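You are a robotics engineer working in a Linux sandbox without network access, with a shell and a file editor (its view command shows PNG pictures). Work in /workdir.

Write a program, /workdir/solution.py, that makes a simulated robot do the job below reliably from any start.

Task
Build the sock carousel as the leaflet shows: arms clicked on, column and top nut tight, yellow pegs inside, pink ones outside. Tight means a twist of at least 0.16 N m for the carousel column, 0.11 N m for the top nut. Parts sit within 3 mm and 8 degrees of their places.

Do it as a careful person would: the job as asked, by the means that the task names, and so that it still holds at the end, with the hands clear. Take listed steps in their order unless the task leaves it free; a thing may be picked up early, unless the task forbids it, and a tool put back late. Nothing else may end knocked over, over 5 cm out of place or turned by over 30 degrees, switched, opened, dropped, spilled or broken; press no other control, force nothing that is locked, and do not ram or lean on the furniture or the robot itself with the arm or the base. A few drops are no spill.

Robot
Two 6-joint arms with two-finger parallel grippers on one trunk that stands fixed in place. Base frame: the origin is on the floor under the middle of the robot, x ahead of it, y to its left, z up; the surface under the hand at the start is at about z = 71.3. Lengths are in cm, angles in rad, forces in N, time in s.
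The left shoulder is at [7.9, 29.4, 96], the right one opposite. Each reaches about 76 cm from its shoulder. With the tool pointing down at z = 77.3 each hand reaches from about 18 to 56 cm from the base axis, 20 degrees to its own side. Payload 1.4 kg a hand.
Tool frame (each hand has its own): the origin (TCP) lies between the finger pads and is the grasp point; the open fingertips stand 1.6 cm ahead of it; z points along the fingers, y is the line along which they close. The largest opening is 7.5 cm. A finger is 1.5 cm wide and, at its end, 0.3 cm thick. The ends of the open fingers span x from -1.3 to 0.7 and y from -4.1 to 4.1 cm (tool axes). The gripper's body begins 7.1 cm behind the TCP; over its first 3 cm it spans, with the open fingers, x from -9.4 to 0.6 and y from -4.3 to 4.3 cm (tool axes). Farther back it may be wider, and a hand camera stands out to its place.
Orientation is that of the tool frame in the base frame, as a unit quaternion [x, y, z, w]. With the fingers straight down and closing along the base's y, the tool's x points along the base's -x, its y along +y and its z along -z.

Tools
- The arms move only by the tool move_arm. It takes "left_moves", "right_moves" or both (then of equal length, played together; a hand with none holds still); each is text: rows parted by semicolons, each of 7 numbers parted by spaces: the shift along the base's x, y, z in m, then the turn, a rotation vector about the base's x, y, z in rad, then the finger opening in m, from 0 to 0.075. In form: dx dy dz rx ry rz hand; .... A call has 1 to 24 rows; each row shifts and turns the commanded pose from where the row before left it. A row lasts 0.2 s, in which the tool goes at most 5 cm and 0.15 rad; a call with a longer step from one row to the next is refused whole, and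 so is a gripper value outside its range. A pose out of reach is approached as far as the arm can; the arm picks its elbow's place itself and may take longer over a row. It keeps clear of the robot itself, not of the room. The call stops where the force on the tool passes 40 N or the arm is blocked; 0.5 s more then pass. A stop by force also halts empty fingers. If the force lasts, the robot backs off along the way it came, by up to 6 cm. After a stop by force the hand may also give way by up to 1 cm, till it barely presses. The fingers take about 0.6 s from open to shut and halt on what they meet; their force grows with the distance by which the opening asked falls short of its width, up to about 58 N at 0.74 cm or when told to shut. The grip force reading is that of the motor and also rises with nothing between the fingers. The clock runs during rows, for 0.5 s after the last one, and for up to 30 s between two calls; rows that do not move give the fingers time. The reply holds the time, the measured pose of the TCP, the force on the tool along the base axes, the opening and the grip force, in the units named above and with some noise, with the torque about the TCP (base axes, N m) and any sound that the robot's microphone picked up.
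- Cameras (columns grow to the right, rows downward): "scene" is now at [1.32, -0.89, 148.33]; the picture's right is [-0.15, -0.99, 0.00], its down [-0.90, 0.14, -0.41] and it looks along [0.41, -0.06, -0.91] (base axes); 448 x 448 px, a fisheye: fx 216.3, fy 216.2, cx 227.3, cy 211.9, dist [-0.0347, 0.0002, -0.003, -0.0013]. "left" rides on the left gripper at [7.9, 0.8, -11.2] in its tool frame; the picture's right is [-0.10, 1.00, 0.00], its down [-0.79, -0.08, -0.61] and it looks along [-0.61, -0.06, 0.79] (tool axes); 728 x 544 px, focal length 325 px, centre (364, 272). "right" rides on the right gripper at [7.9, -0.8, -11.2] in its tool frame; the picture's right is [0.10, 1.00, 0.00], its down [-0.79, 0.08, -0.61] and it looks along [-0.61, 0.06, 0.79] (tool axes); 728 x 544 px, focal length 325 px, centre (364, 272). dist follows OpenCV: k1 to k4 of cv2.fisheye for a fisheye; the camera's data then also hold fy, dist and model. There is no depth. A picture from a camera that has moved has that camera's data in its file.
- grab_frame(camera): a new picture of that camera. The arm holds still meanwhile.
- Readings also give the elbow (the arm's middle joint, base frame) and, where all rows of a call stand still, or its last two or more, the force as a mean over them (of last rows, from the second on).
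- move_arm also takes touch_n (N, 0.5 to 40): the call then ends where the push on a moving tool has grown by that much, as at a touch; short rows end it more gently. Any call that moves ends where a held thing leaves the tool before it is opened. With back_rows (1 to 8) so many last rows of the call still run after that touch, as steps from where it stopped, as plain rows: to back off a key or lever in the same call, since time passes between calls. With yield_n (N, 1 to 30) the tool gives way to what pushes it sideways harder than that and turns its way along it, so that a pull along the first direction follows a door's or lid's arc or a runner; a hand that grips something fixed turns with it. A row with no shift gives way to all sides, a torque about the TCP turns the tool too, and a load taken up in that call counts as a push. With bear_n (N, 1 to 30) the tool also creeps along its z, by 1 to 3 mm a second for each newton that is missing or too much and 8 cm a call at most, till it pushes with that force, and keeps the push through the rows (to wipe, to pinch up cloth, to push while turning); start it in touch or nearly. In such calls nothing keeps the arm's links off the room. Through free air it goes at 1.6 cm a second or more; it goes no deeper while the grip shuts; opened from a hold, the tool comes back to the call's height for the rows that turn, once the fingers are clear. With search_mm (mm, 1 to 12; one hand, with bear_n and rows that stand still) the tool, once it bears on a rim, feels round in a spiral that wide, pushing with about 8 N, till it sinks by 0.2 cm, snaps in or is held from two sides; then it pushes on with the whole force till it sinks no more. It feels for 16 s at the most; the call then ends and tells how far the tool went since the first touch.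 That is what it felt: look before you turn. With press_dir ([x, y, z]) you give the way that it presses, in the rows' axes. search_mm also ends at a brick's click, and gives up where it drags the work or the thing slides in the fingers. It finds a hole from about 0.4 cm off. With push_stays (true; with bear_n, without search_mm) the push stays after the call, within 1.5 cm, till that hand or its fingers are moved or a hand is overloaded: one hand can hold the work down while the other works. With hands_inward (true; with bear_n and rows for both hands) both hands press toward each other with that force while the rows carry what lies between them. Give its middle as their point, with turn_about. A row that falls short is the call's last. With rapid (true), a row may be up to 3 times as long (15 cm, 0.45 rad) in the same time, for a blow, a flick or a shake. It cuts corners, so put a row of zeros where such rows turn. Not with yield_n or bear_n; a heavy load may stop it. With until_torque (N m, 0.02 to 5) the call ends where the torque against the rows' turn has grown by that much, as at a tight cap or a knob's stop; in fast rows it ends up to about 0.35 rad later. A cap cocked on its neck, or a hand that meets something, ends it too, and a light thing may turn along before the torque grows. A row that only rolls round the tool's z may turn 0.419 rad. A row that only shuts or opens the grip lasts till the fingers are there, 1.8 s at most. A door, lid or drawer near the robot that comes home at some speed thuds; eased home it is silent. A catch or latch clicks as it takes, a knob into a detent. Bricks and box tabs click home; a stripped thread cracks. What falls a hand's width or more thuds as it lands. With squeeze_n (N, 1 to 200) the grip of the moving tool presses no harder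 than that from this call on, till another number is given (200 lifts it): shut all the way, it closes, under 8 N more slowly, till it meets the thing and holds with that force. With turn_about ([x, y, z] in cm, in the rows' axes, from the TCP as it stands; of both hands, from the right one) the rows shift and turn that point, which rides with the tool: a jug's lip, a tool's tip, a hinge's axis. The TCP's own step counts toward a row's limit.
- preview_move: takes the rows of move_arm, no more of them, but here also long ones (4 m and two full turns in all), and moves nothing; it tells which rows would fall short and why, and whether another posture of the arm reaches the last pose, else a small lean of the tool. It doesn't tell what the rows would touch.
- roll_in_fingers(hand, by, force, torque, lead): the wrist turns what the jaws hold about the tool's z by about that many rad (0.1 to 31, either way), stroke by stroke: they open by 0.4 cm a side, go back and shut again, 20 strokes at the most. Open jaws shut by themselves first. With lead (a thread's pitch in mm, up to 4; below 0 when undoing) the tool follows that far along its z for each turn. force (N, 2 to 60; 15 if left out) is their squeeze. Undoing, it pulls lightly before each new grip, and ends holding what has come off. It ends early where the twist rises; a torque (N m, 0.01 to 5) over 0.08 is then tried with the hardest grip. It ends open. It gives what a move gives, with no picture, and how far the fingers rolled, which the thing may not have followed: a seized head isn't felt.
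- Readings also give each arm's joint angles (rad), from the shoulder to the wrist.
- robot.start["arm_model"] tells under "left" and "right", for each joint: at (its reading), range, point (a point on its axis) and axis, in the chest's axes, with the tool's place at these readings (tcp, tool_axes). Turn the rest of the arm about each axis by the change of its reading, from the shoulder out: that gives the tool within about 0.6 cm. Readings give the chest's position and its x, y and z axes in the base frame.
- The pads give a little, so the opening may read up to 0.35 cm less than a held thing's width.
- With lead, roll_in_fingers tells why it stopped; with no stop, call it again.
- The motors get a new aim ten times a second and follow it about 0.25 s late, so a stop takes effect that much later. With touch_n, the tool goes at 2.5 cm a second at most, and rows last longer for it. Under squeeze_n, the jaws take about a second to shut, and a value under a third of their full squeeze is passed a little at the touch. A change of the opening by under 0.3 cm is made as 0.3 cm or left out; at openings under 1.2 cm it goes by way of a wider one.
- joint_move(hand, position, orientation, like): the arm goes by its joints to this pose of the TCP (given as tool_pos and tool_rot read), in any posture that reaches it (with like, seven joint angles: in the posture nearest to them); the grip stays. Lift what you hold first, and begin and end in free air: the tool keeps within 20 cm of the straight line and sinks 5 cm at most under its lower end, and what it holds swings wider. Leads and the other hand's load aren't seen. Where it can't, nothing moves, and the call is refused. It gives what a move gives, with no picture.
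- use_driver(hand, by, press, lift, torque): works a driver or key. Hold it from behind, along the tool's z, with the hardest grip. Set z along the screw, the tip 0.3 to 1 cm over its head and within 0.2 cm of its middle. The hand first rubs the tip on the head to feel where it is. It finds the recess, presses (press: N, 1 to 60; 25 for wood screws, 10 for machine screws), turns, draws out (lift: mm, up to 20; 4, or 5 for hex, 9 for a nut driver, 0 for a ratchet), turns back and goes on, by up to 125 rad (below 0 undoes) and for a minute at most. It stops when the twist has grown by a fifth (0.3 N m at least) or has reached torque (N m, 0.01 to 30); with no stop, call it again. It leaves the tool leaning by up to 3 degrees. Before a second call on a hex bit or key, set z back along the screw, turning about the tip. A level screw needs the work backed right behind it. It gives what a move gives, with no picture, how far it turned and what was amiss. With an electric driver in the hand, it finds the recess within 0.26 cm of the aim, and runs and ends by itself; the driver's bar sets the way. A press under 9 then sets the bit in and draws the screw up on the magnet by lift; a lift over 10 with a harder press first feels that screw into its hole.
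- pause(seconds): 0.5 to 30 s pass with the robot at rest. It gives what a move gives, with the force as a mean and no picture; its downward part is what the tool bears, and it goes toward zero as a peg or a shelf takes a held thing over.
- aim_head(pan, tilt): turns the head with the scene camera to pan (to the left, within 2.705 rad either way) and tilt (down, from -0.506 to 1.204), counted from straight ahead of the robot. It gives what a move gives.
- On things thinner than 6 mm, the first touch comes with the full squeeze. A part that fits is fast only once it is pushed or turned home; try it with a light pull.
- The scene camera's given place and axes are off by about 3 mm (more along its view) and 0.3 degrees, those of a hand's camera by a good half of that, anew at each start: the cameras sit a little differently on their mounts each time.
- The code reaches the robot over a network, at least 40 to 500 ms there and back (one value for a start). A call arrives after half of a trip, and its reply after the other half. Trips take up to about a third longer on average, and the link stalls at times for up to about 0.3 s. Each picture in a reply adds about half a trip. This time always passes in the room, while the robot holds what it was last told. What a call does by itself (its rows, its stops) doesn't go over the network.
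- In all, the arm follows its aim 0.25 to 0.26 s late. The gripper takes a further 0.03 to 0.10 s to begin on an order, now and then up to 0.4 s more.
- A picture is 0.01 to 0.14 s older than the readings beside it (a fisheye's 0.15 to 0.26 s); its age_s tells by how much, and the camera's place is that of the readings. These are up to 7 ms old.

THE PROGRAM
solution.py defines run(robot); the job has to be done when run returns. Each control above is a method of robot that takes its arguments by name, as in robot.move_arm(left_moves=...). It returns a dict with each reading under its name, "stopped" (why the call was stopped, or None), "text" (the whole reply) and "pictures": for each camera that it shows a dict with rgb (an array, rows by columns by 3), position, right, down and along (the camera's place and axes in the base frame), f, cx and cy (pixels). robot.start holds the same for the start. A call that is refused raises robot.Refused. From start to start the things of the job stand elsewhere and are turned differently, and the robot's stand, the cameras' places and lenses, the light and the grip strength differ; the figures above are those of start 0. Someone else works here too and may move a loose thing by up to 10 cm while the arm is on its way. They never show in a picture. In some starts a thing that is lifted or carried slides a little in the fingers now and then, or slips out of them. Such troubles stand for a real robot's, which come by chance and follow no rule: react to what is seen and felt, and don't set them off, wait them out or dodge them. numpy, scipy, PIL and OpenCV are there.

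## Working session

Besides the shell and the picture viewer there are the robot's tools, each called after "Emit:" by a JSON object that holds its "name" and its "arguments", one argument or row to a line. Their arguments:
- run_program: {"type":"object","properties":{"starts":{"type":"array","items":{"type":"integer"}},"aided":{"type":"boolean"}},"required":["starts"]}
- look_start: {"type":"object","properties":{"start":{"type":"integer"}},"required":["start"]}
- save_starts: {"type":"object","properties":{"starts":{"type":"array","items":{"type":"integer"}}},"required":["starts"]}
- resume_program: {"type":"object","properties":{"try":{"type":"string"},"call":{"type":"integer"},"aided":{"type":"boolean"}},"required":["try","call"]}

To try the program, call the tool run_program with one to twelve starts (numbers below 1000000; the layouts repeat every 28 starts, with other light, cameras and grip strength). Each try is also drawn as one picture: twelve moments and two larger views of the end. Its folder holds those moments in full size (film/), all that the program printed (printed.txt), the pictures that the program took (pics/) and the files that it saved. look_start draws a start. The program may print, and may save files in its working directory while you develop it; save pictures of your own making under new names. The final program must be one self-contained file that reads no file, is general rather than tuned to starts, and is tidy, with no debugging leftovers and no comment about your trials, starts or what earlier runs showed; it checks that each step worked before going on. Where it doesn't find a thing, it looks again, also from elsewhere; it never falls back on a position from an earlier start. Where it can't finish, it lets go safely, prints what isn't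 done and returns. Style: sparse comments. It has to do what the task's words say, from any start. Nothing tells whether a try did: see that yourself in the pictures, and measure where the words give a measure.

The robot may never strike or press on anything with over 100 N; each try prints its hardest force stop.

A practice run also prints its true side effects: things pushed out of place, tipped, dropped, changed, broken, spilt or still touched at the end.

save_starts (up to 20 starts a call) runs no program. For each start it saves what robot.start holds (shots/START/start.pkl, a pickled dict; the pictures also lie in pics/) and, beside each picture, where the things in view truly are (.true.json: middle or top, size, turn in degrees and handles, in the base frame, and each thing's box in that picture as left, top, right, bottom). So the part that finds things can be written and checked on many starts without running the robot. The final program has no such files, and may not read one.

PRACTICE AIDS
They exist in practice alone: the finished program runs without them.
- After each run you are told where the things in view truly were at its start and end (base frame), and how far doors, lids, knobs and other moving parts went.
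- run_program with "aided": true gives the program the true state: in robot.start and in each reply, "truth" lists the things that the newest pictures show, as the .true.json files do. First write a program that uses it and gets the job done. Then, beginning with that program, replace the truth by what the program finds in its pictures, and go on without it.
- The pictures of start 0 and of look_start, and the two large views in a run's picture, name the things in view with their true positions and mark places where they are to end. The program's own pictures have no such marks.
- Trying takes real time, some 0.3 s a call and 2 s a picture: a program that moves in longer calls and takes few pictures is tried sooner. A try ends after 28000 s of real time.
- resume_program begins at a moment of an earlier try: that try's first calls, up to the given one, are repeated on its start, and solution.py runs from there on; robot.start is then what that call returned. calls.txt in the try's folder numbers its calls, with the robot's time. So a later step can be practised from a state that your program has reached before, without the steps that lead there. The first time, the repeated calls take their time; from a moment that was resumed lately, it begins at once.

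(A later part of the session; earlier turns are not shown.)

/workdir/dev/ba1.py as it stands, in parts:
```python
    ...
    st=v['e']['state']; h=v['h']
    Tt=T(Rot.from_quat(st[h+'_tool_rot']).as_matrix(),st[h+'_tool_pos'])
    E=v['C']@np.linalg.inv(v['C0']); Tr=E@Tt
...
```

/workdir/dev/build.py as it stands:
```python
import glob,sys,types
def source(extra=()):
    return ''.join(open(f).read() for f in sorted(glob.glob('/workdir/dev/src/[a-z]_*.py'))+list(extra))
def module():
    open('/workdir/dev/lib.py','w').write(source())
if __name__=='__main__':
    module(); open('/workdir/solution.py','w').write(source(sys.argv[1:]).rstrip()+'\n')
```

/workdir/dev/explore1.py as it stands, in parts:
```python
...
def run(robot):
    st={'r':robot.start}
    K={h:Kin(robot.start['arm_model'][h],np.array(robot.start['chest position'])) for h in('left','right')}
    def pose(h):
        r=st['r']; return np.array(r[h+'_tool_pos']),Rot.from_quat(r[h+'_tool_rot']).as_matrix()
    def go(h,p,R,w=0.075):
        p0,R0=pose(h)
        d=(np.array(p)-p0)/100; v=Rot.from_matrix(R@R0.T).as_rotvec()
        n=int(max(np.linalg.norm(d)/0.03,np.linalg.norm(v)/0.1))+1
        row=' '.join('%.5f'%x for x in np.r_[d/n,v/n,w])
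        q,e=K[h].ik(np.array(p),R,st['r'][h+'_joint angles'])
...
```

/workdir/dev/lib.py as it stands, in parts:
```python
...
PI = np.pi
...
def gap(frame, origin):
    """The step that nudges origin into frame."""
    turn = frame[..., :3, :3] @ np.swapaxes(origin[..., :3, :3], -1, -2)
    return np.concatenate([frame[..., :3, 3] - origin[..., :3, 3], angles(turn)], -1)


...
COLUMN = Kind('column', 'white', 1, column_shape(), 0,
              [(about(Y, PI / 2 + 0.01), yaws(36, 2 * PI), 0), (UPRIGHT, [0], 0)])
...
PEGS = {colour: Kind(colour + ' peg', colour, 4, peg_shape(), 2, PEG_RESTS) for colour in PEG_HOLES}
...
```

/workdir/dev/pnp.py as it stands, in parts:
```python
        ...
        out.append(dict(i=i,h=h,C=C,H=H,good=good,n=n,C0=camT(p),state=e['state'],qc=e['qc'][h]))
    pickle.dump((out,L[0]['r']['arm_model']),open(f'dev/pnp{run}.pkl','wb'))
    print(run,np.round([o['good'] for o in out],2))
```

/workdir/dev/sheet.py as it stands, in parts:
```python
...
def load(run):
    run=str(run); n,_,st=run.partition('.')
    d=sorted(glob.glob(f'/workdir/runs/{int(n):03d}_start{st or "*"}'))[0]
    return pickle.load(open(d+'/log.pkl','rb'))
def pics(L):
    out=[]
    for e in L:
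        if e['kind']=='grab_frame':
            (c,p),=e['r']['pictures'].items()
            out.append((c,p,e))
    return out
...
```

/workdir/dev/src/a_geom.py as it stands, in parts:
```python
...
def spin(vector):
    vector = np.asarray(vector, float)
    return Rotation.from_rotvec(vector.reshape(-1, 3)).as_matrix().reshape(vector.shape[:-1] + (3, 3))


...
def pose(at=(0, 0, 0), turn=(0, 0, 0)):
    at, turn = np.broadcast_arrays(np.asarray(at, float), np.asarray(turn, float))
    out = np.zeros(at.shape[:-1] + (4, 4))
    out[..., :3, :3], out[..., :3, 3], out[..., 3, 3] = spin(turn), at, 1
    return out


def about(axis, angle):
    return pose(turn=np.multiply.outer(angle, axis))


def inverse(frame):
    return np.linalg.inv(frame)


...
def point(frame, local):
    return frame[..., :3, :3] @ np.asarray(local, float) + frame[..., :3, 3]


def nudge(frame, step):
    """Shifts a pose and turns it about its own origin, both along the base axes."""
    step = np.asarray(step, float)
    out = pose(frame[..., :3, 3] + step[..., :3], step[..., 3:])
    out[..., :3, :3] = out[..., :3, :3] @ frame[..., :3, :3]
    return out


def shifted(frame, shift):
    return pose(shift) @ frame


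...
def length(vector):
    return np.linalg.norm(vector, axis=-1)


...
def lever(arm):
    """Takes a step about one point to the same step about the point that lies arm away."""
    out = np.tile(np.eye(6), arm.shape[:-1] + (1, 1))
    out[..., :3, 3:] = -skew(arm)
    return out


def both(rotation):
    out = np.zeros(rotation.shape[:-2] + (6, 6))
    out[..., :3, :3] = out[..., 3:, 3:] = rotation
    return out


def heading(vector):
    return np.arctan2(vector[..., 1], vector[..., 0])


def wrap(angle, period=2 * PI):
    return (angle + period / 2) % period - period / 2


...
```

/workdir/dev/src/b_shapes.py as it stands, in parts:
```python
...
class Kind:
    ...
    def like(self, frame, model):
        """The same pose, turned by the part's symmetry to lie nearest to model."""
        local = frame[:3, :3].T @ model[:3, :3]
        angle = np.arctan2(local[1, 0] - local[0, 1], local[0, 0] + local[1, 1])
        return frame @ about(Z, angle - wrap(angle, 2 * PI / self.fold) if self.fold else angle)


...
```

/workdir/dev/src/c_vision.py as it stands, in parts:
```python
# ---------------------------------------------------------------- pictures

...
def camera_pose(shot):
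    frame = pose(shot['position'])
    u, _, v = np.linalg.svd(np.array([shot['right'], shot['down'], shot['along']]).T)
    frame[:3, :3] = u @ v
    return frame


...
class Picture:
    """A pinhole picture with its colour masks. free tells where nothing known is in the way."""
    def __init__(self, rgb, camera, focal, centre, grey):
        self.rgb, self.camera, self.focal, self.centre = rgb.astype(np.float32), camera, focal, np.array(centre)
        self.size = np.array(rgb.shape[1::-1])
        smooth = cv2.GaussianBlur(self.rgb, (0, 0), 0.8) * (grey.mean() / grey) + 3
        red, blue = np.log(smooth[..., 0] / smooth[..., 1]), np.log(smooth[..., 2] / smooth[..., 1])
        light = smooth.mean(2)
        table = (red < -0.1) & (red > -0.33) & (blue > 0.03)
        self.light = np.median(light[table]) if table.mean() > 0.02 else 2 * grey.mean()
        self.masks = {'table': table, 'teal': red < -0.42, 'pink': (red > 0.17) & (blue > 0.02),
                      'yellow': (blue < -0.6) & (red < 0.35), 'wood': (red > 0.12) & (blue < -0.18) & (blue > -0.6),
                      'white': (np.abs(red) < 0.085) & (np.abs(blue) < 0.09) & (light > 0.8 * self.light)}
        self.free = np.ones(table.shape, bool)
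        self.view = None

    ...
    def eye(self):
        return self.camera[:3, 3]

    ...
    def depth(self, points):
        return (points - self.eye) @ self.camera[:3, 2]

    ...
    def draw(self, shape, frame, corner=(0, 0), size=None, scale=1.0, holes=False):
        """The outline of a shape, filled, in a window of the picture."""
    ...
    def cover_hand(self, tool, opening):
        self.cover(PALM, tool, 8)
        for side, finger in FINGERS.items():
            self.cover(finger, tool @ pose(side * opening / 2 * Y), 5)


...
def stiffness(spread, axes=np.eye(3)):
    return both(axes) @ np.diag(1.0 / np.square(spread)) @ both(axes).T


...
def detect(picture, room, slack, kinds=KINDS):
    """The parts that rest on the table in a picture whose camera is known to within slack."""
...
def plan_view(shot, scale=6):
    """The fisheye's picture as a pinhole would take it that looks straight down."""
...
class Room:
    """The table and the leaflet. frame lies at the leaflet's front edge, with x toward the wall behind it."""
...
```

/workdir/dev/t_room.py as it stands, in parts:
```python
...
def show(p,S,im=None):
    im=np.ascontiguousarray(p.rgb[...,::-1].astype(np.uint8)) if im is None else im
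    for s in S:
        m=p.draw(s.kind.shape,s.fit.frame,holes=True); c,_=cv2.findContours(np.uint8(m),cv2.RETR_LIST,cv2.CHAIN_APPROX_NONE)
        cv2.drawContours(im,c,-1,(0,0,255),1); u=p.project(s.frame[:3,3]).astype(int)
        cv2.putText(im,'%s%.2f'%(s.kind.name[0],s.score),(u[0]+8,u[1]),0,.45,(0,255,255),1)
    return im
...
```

View /workdir/dev/a.png

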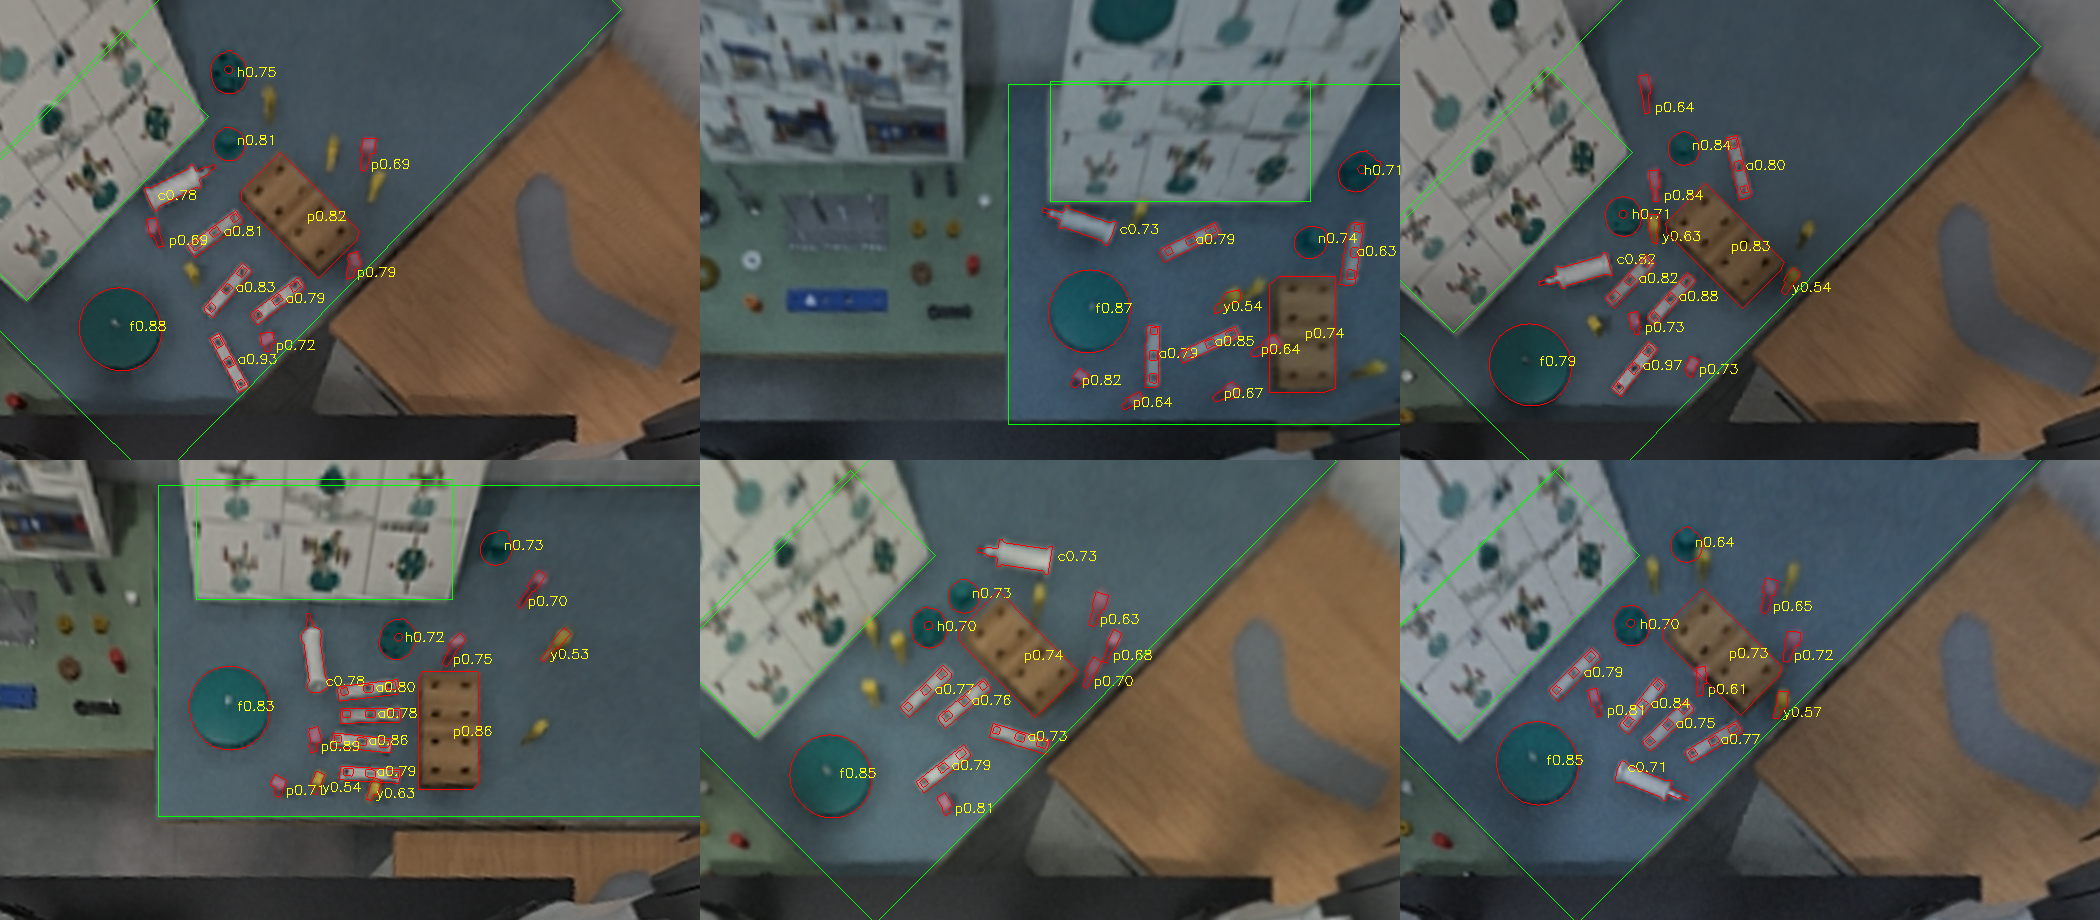

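```bash
cd /workdir/dev/src && python3 - <<'E'
s=open('c_vision.py').read()
s=s.replace("""'yellow': (blue < -0.6) & (red < 0.35), 'wood': (red > 0.12) & (blue < -0.18) & (blue > -0.6),""","""'yellow': (blue < -0.3) & (blue + 2.2 * red < -0.2),
                      'wood': (red > 0.12) & (blue < -0.18) & (blue + 2.2 * red > -0.2),""")
open('c_vision.py','w').write(s)
E
cat > d_arm.py <<'E'
# ---------------------------------------------------------------- the arms' geometry

UPPER_ARM, FOREARM, WRIST, SHOULDER_OFFSET, ELBOW_BEND = 26.4, 25.22, 7.44, 2.0, 0.2403
FLANGE = pose([4.4, 0, 16.6])
LINKS = pose([(0, 0, 0), (SHOULDER_OFFSET, 0, 0), (0, 0, UPPER_ARM), (0, 0, FOREARM), (0, 0, WRIST), (0, 0, 0)])
AXES = np.array([Z, Y, Y, Y, X, Z])
BENDS = np.array([0, 0, -ELBOW_BEND, ELBOW_BEND, 0, 0])
# mass in kg, the link that bears it and its place on that link
MASSES = [(1.3, 1, (0, 0, 13)), (0.9, 2, (0, 0, 13)), (0.4, 3, (0, 0, 4)), (0.4, 4, (0, 0, 3.5)), (0.7, 5, (1.8, 0, 9))]
# what the readings may be off by: joint zeros, shoulder's pose, camera's mount, flex per N m, play
ERROR_SPREAD = np.r_[[0.035] * 6, 0.8, 0.8, 0.8, 0.015, 0.015, 0.001, [0.17] * 3, [0.003] * 3,
                     1e-5, 0.002, 0.003, 0.008, 0.015, 1e-5, [0.002] * 6]


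def chain(joints):
    """The poses of the six links and of the tool, seen from the shoulder."""
    frames = [np.eye(4)]
    for k in range(6):
        frames.append(frames[-1] @ LINKS[k] @ about(AXES[k], joints[..., k] + BENDS[k]))
    return frames[1:] + [frames[-1] @ FLANGE]


def solve_chain(tool):
    """The joints that put the tool there; nan where it is out of reach."""
    wrist = point(tool, -FLANGE[:3, 3])
    swing = heading(wrist)
    local = spin(np.multiply.outer(-swing, Z)) @ tool[..., :3, :3]
    pitch = np.arctan2(local[..., 0, 2], local[..., 2, 2]) % (2 * PI)
    out = length(wrist[..., :2]) - SHOULDER_OFFSET - WRIST * np.sin(pitch)
    up = wrist[..., 2] - WRIST * np.cos(pitch)
    cosine = (out ** 2 + up ** 2 - UPPER_ARM ** 2 - FOREARM ** 2) / (2 * UPPER_ARM * FOREARM)
    elbow = np.arccos(np.where(np.abs(cosine) < 1, cosine, np.nan))
    lift = np.arctan2(out, up) - np.arctan2(FOREARM * np.sin(elbow), UPPER_ARM + FOREARM * np.cos(elbow))
    return np.stack([swing, lift, elbow + ELBOW_BEND, pitch - lift - elbow - ELBOW_BEND,
                     np.arcsin(-local[..., 1, 2].clip(-1, 1)), np.arctan2(local[..., 1, 0], local[..., 1, 1])], -1)


def weight_torques(joints):
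    links, torques = chain(joints), np.zeros_like(joints)
    for mass, bearer, place in MASSES:
        centre = point(links[bearer], place)
        for k in range(bearer + 1):
            moment = np.cross(centre - links[k][..., :3, 3], -0.0981 * mass * Z)
            torques[..., k] += (moment * (links[k][..., :3, :3] @ AXES[k])).sum(-1)
    return torques


def read_pose(reply, name):
    return pose(reply[name + '_tool_pos'], Rotation.from_quat(reply[name + '_tool_rot']).as_rotvec())


class Linkage:
    """One arm: where its readings put the tool, and where the tool truly is by the errors learnt so far."""

    def __init__(self, name, start):
        model = start['arm_model'][name]
        self.name, self.side = name, model['axis'][0][2]
        self.shoulder = pose(np.round(start['chest position'], 1) + [*model['point'][0][:2], 0])
        self.low, self.high = np.sort([self.from_reading(ends) for ends in np.array(model['range']).T], 0)
        self.low[2] = 0.42
        self.mount = inverse(read_pose(start, name)) @ camera_pose(start['pictures'][name])
        self.errors = np.zeros(len(ERROR_SPREAD))

    def from_reading(self, reading):
        return (np.delete(reading, 2) - [0, 0, 0, 0, PI / 2, 0]) * [self.side, 1, 1, 1, self.side, self.side]

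    def to_reading(self, joints):
        return np.insert(joints * [self.side, 1, 1, 1, self.side, self.side] + [0, 0, 0, 0, PI / 2, 0], 2, 0)

    def read_tool(self, joints):
        return self.shoulder @ chain(joints)[-1]

    def read_joints(self, tool):
        return solve_chain(inverse(self.shoulder) @ tool)

    def base(self, errors):
        return self.shoulder @ pose(errors[..., 6:9], errors[..., 9:12])

    def bias(self, joints, lag, errors):
        return errors[..., :6] + errors[..., 18:24] * weight_torques(joints) + errors[..., 24:] * np.tanh(lag / 0.003)

    def links(self, joints, lag=0.0, errors=None):
        errors = self.errors if errors is None else errors
        base = self.base(errors)
        return [base @ frame for frame in chain(joints + self.bias(joints, lag, errors))]

    def tool(self, joints, lag=0.0):
        return self.links(joints, lag)[-1]

    def lens(self, errors=None):
        errors = self.errors if errors is None else errors
        return self.mount @ pose(errors[..., 12:15], errors[..., 15:18])

    def camera(self, joints, lag=0.0, errors=None):
        return self.links(joints, lag, errors)[-1] @ self.lens(errors)

    def joints_for(self, tool, lag=0.0):
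        true = solve_chain(inverse(self.base(self.errors)) @ tool)
        return true - self.bias(np.nan_to_num(true) - self.errors[:6], lag, self.errors)

    def leeway(self, joints):
        """How far the nearest joint is from its limit."""
        return np.nan_to_num(np.minimum(joints - self.low, self.high - joints).min(-1), nan=-1)


# ---------------------------------------------------------------- the map

@dataclass(eq=False)
class Part:
    kind: Kind
    frame: np.ndarray
    merit: float = 0.0
    seen_at: int = 0
    looks: int = 0
    rest: np.ndarray = None

    @property
    def middle(self):
        return point(self.frame, self.kind.shape.middle)

    @property
    def upright(self):
        return self.frame[2, 2] > 0.97


@dataclass
class View:
    """What one picture told: (part, its pose seen from the camera, the information on that) for each part."""
    arm: Linkage
    joints: np.ndarray
    lag: np.ndarray
    camera: np.ndarray
    notes: list = field(default_factory=list)


def measurement(picture, sighting, part):
    axes, result = both(picture.camera[:3, :3]), sighting.fit
    spread = np.linalg.inv(result.information + stiffness([3, 3, 3, 0.6, 0.6, 0.6]))
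    frame = part.kind.like(nudge(result.frame, spread @ result.pull), part.frame)
    floor = np.diag(np.square([0.02, 0.02, 0.004 * picture.depth(part.middle), 0.01, 0.01, 0.01]))
    return part, inverse(picture.camera) @ frame, np.linalg.inv(axes.T @ spread @ axes + floor)


class Map:
    """The loose things on the table. Seeing them from many postures also reveals the arms' errors."""

    def __init__(self, room, arms):
        self.room, self.arms, self.parts, self.views, self.clock = room, arms, [], [], 0

    def of(self, kind):
        return [part for part in self.parts if part.kind is kind]

    def common_shift(self, sightings, slack):
        offers = [(part.middle - point(s.frame, s.kind.shape.middle), k)
                  for k, s in enumerate(sightings) for part in self.of(s.kind)]
        offers = [(shift * (X + Y), k) for shift, k in offers if length(shift) < 5 * slack]

        def support(shift):
            near = [(k, length(other - shift)) for other, k in offers]
            return sum(max(np.exp(-d * d / 2) for j, d in near if j == k) for k in {k for k, _ in near})
        return max([np.zeros(3)] + [shift for shift, _ in offers], key=lambda s: support(s) - 0.1 * length(s))

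    def absorb(self, picture, sightings, slack):
        self.clock += 1
        shift = self.common_shift(sightings, slack) if slack > 0.5 else np.zeros(3)
        if slack <= 0.5:
            self.parts = [part for part in self.parts if not self.is_gone(picture, part)]
        for sighting in sightings:
            frame, kind = shifted(sighting.frame, shift), sighting.kind
            middle = point(frame, kind.shape.middle)
            merit = sighting.score * min(1, sighting.seen + 0.1) * min(1, 25 / picture.depth(middle)) ** 0.5
            near = [part for part in self.parts if part.kind.colour == kind.colour and part.seen_at < self.clock
                    and length(part.middle - middle) < 1.5 + 0.7 * slack + 1.5 * (part.looks == 0)]
            part = min(near, key=lambda other: length(other.middle - middle), default=None)
            if part is not None and not self.agrees(part, kind, frame, slack + 0.02 * picture.depth(middle)):
                if merit < 0.9 * part.merit and (sighting.score < 0.75 or sighting.seen < 0.9):
                    continue
                self.parts.remove(part)
                part = None
            if part is None:
                part = Part(kind, frame, rest=frame)
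                self.parts.append(part)
            part.merit, part.seen_at = max(part.merit, merit), self.clock
            part.looks += picture.view.arm is not None
            if sighting.score > 0.65 and (picture.view.arm is not None or kind not in PEGS.values()):
                picture.view.notes.append(measurement(picture, sighting, part))
        if picture.view.notes:
            self.views.append(picture.view)

    @staticmethod
    def agrees(part, kind, frame, slack):
        step = gap(kind.like(frame, part.frame), part.frame)
        return (kind is part.kind and length(step[3:]) < 0.15 + 0.5 / kind.shape.radius
                and length(step[:3]) < 0.2 + 1.2 * slack + (part.looks < 2))

    @staticmethod
    def is_gone(picture, part):
        shape = part.kind.shape
        if not 2 + shape.radius < picture.depth(part.middle) < 45:
            return False
        body = picture.draw(shape, part.frame)
        shown = body & picture.free
        return (shown.sum() > max(60, 0.4 * body.sum()) and picture.masks['table'][shown].mean() > 0.6
                and picture.masks[part.kind.colour][shown].mean() < 0.3)

    def adjust(self, rounds=3):
        """Least squares over the arms' errors and the parts' poses, with each camera's own jitter folded in."""
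        parts = list({note[0]: None for view in self.views for note in view.notes})
        size = len(ERROR_SPREAD)
        slots = {arm: size * k + np.arange(size) for k, arm in enumerate(self.arms)}
        slots.update({part: size * len(self.arms) + 6 * k + np.arange(6) for k, part in enumerate(parts)})
        total = size * len(self.arms) + 6 * len(parts)
        for _ in range(rounds):
            normal, pull = np.zeros((total, total)), np.zeros(total)

            def add(index, rows, weight, miss):
                normal[np.ix_(index, index)] += rows.T @ weight @ rows
                pull[index] -= rows.T @ weight @ miss
            for arm in self.arms:
                add(slots[arm], np.eye(size), np.diag(ERROR_SPREAD ** -2.0), arm.errors)
            for part in parts:
                give = 1 if part.upright else 5
                add(slots[part], np.eye(6), stiffness([30, 30, 0.02 * give, 0.005 * give, 0.005 * give, 3]),
                    gap(part.frame, part.rest))
            for view, camera, slopes in self.cameras():
                count = len(view.notes)
                frames = np.array([note[0].frame for note in view.notes])
                miss = gap(inverse(camera) @ frames, np.array([note[1] for note in view.notes])).ravel()
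                axes = both(camera[:3, :3]).T
                by_camera = -(axes @ lever(frames[:, :3, 3] - camera[:3, 3])).reshape(-1, 6)
                jitter = stiffness([0.06] * 3 + [0.0025] * 3 if view.arm else [0.4, 0.4, 0.7] + [0.006] * 3)
                trust = np.ones(count)
                for _ in range(3):
                    weight = np.zeros((count, 6, count, 6))
                    for k, note in enumerate(view.notes):
                        weight[k, :, k] = trust[k] * note[2]
                    weight = weight.reshape(6 * count, -1)
                    gain = np.linalg.solve(jitter + by_camera.T @ weight @ by_camera, by_camera.T @ weight)
                    rest = (miss - by_camera @ gain @ miss).reshape(-1, 6)
                    trust = np.array([1 / (1 + r @ note[2] @ r / 15) for r, note in zip(rest, view.notes)])
                rows, index = np.kron(np.eye(count), axes), np.concatenate([slots[note[0]] for note in view.notes])
                if view.arm:
                    rows, index = np.c_[rows, by_camera @ slopes], np.r_[index, slots[view.arm]]
                add(index, rows, weight - weight @ by_camera @ gain, miss)
            step = np.linalg.solve(normal, pull)
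            for arm in self.arms:
                arm.errors = arm.errors + step[slots[arm]]
            for part in parts:
                part.frame = nudge(part.frame, step[slots[part]])

    def cameras(self):
        for arm in [None] + self.arms:
            views = [view for view in self.views if view.arm is arm]
            if arm is None:
                yield from ((view, view.camera, None) for view in views)
            elif views:
                trials = arm.errors + np.vstack([np.zeros(len(ERROR_SPREAD)), 1e-5 * np.eye(len(ERROR_SPREAD))])
                joints, lags = (np.array([[getattr(view, key)] for view in views]) for key in ('joints', 'lag'))
                cameras = arm.camera(joints, lags, trials)
                slopes = np.swapaxes(gap(cameras[:, 1:], cameras[:, :1]), 1, 2) / 1e-5
                yield from zip(views, cameras[:, 0], slopes)


def hand_picture(shot, arm, aim, opening):
    joints = arm.read_joints(camera_pose(shot) @ inverse(arm.mount))
    camera = arm.camera(joints, aim - joints)
    grey = shot['rgb'][470:530, 280:460].reshape(-1, 3).mean(0)
    picture = Picture(shot['rgb'], camera, shot['f'], (shot['cx'] - 0.5, shot['cy'] - 0.5), grey)
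    picture.view = View(arm, joints, aim - joints, camera)
    picture.cover_hand(camera @ inverse(arm.lens()), opening)
    return picture


E
cat > /workdir/dev/t_map.py <<'E'
import sys,time,pickle; sys.path.insert(0,'/workdir/dev')
from t_room import *
np.set_printoptions(precision=3,suppress=True,linewidth=200)
run=sys.argv[1]; idx=eval(sys.argv[2]); L=load(run); P=pics(L); st=L[0]['r']
arms={h:Linkage(h,st) for h in('left','right')}
print({k:v for k,v in P[1][1].items() if k!='rgb'}, st['left_tool_rot'])
for h,a in arms.items(): print(gap(a.read_tool(a.from_reading(st[h+'_joint angles'])),read_pose(st,h)),a.low,a.high,a.mount[:3,3])
p=plan_view(P[0][1]); room=Room(p); M=Map(room,list(arms.values())); p.view=View(None,None,None,p.camera)
M.absorb(p,detect(p,room,0.3),0.3); print(len(M.parts),room.frame[:3,3],room.low,room.high,room.half)
ims=[]; n={h:0 for h in arms}
for i in idx:
    h,shot,e=P[i]; a=arms[h]; t=time.time()
    p=hand_picture(shot,a,a.from_reading(e['qc'][h]),7.5); slack=1.0 if n[h]<2 else 0.6 if n[h]<5 else 0.25
    S=detect(p,room,slack); t1=time.time(); M.absorb(p,S,slack); M.adjust(); n[h]+=len(p.view.notes)>=2
    print(i,h,len(S),len(p.view.notes),len(M.parts),'%.2f %.2f'%(t1-t,time.time()-t1))
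    im=show(p,S); im[~p.free]//=2; ims.append(cv2.resize(im,None,fx=.7,fy=.7,interpolation=cv2.INTER_AREA))
while len(ims)%4: ims.append(0*ims[0])
cv2.imwrite('dev/a.png',np.vstack([np.hstack(ims[i:i+4]) for i in range(0,min(len(ims),12),4)]))
TR={}
for i in idx:
    for t in P[i][2]['r']['truth']: TR[(t['name'],tuple(np.round(np.array(t['centre'])/0.5)))]=t
for q in M.parts:
    t=min(TR.values(),key=lambda t:length(q.middle-t['centre']))
    yaw=heading(q.frame[:3,0 if q.upright else 2])*57.3
    print('%-11s'%q.kind.name,q.middle,q.middle-t['centre'],'%.1f'%(wrap(yaw-t['yaw'],360/q.kind.fold) if q.kind.fold else wrap(yaw-t['yaw'],360)*(q.kind is COLUMN)),q.looks,'%.2f'%q.merit,t['name'],t['tilt'])
V,_=pickle.load(open(f'dev/pnp{run}.pkl','rb'))
for h,a in arms.items():
    E=[]
    for v in V:
        if v['h']==h and v['good']>0.6 and v['n']>150:
            p=hand_picture(P[v['i']][1],a,a.from_reading(v['qc']),7.5); E.append(gap(p.camera@inverse(a.mount),v['C']@inverse(a.mount)))
    E=np.array(E)*[1,1,1,57,57,57]; print(h,len(E),np.median(E,0),1.48*np.median(abs(E-np.median(E,0)),0)); print(a.errors)
E
cd /workdir && python3 dev/t_map.py 7.1 "list(range(1,73,4))"
```

```text
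{'position': array([14.41, 11.51, 92.17]), 'right': array([ 0.339,  0.94 , -0.047]), 'down': array([ 0.32 , -0.069,  0.945]), 'along': array([ 0.884, -0.335, -0.324]), 'f': 325.3, 'cx': 364.0, 'cy': 272.0, 'age_s': 0.045} [0.007, 1.0, 0.0, 0.004]
[ 0.051 -0.007  0.017 -0.002 -0.001  0.   ] [-3.019 -1.536  0.42  -1.536 -1.536 -2.059] [2.583 2.059 3.054 1.536 1.536 2.059] [  7.851   0.77  -11.293]
[ 0.001  0.027 -0.015 -0.     0.    -0.001] [-2.583 -1.536  0.42  -1.536 -1.536 -2.059] [3.019 2.059 3.054 1.536 1.536 2.059] [  7.869  -0.827 -11.342]
16 [ 55.747 -16.687  74.   ] [-36.736 -33.112] [18.71  35.269] 9.335701266294596
1 right 10 10 18 0.86 0.02
5 right 7 6 19 0.68 0.02
9 right 9 8 19 1.07 0.02
13 right 10 10 20 1.05 0.03
17 right 9 9 20 0.78 0.03
21 right 11 10 18 1.14 0.04
25 right 11 10 19 1.03 0.04
29 right 12 11 19 1.03 0.04
33 right 9 9 19 0.90 0.04
37 left 9 8 19 0.82 0.04
41 left 9 9 19 0.81 0.04
45 left 8 7 21 1.05 0.05
49 left 10 8 22 0.98 0.05
53 left 9 8 23 0.81 0.05
57 left 5 5 23 0.69 0.06
61 left 8 5 23 0.71 0.05
65 left 12 10 23 0.93 0.06
69 left 1 0 23 0.18 0.06
nut         [ 64.32  -34.754  75.002] [0.42  0.046 0.002] 0.0 3 0.74 top nut 0
hub         [ 48.64  -24.033  75.04 ] [ 0.34   0.067 -0.06 ] 0.6 11 0.93 carousel hub 0
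foot        [38.068  6.08  75.804] [ 0.268 -0.02   0.004] 0.0 11 0.92 weighted carousel foot 0
column      [26.58  -3.3   75.686] [0.28  0.    0.086] -0.7 7 0.89 carousel column 91
arm         [ 36.334 -13.107  74.513] [ 0.334 -0.007  0.013] -0.3 14 0.98 carousel arm 0
arm         [ 24.006 -17.188  74.508] [0.306 0.012 0.008] 0.6 6 0.99 carousel arm 0
yellow peg  [ 21.205 -27.761  76.651] [ 0.305 -0.061  0.051] 0.5 2 0.85 yellow sock peg 0
pink peg    [ 41.783 -10.294  76.643] [0.283 0.006 0.043] 0.7 10 0.94 pink sock peg 0
pink peg    [ 24.483 -41.344  76.651] [ 0.383 -0.044  0.051] -5.1 1 0.91 pink sock peg 0
peg block   [ 32.794 -29.498  75.201] [0.294 0.002 0.001] 0.1 3 0.96 peg block 0
yellow peg  [ 41.575 -15.906  76.641] [ 0.275 -0.006  0.041] 0.2 14 0.94 yellow sock peg 0
yellow peg  [ 39.07  -22.277  76.64 ] [0.27  0.023 0.04 ] -0.6 12 0.95 yellow sock peg 0
arm         [ 30.684 -15.819  74.517] [ 0.284 -0.019  0.017] -0.1 13 0.98 carousel arm 0
yellow peg  [ 44.892 -32.43   76.645] [0.292 0.07  0.045] 0.4 6 0.96 yellow sock peg 0
arm         [55.741 14.453 74.5  ] [ 12.241 -10.047  -1.2  ] 159.5 1 0.35 crank grip 0
arm         [56.535 12.731 74.5  ] [ 13.035 -11.769  -1.2  ] 1.1 1 0.36 crank grip 0
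arm         [46.501 -9.753 74.502] [ 0.301 -0.053  0.002] -0.1 5 0.73 carousel arm 0
arm         [56.668  3.864 74.5  ] [ -7.832   8.264 -12.8  ] -179.6 1 0.41 carousel leaflet 0
yellow peg  [ 40.36  -24.284  74.809] [ 1.56  -1.984 -1.791] -78.9 1 0.53 yellow sock peg 0
arm         [56.769 -3.815 74.5  ] [10.569  5.885  0.   ] 12.0 1 0.50 carousel arm 0
column      [30.008 -2.811 75.701] [3.708 0.489 0.101] 179.5 1 0.74 carousel column 91
pink peg    [32.284 -8.158 76.65 ] [ 0.184 -0.058  0.05 ] -1.9 2 0.91 pink sock peg 0
pink peg    [ 48.1   -37.719  76.65 ] [ 0.2   -0.319  0.05 ] 51.9 1 0.58 pink sock peg 0
left 35 [ 0.284 -0.015  0.023  0.087  0.043  0.101] [0.062 0.065 0.042 0.135 0.101 0.122]
[ 0.002  0.006  0.001 -0.028  0.002  0.019 -0.519 -0.151 -0.167  0.005 -0.021  0.     0.121  0.047  0.162 -0.001 -0.002 -0.002  0.     0.001 -0.     0.002  0.007 -0.    -0.003 -0.001  0.    -0.
 -0.001 -0.001]
right 35 [ 0.311 -0.014  0.024  0.1    0.061  0.151] [0.086 0.076 0.041 0.138 0.147 0.106]
[ 0.011 -0.008  0.008 -0.001  0.027 -0.005  0.548  0.139  0.054 -0.002 -0.008  0.    -0.075  0.027  0.161  0.001 -0.002 -0.001  0.     0.001  0.001  0.005  0.011 -0.    -0.001 -0.     0.001 -0.001
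 -0.    -0.001]
```

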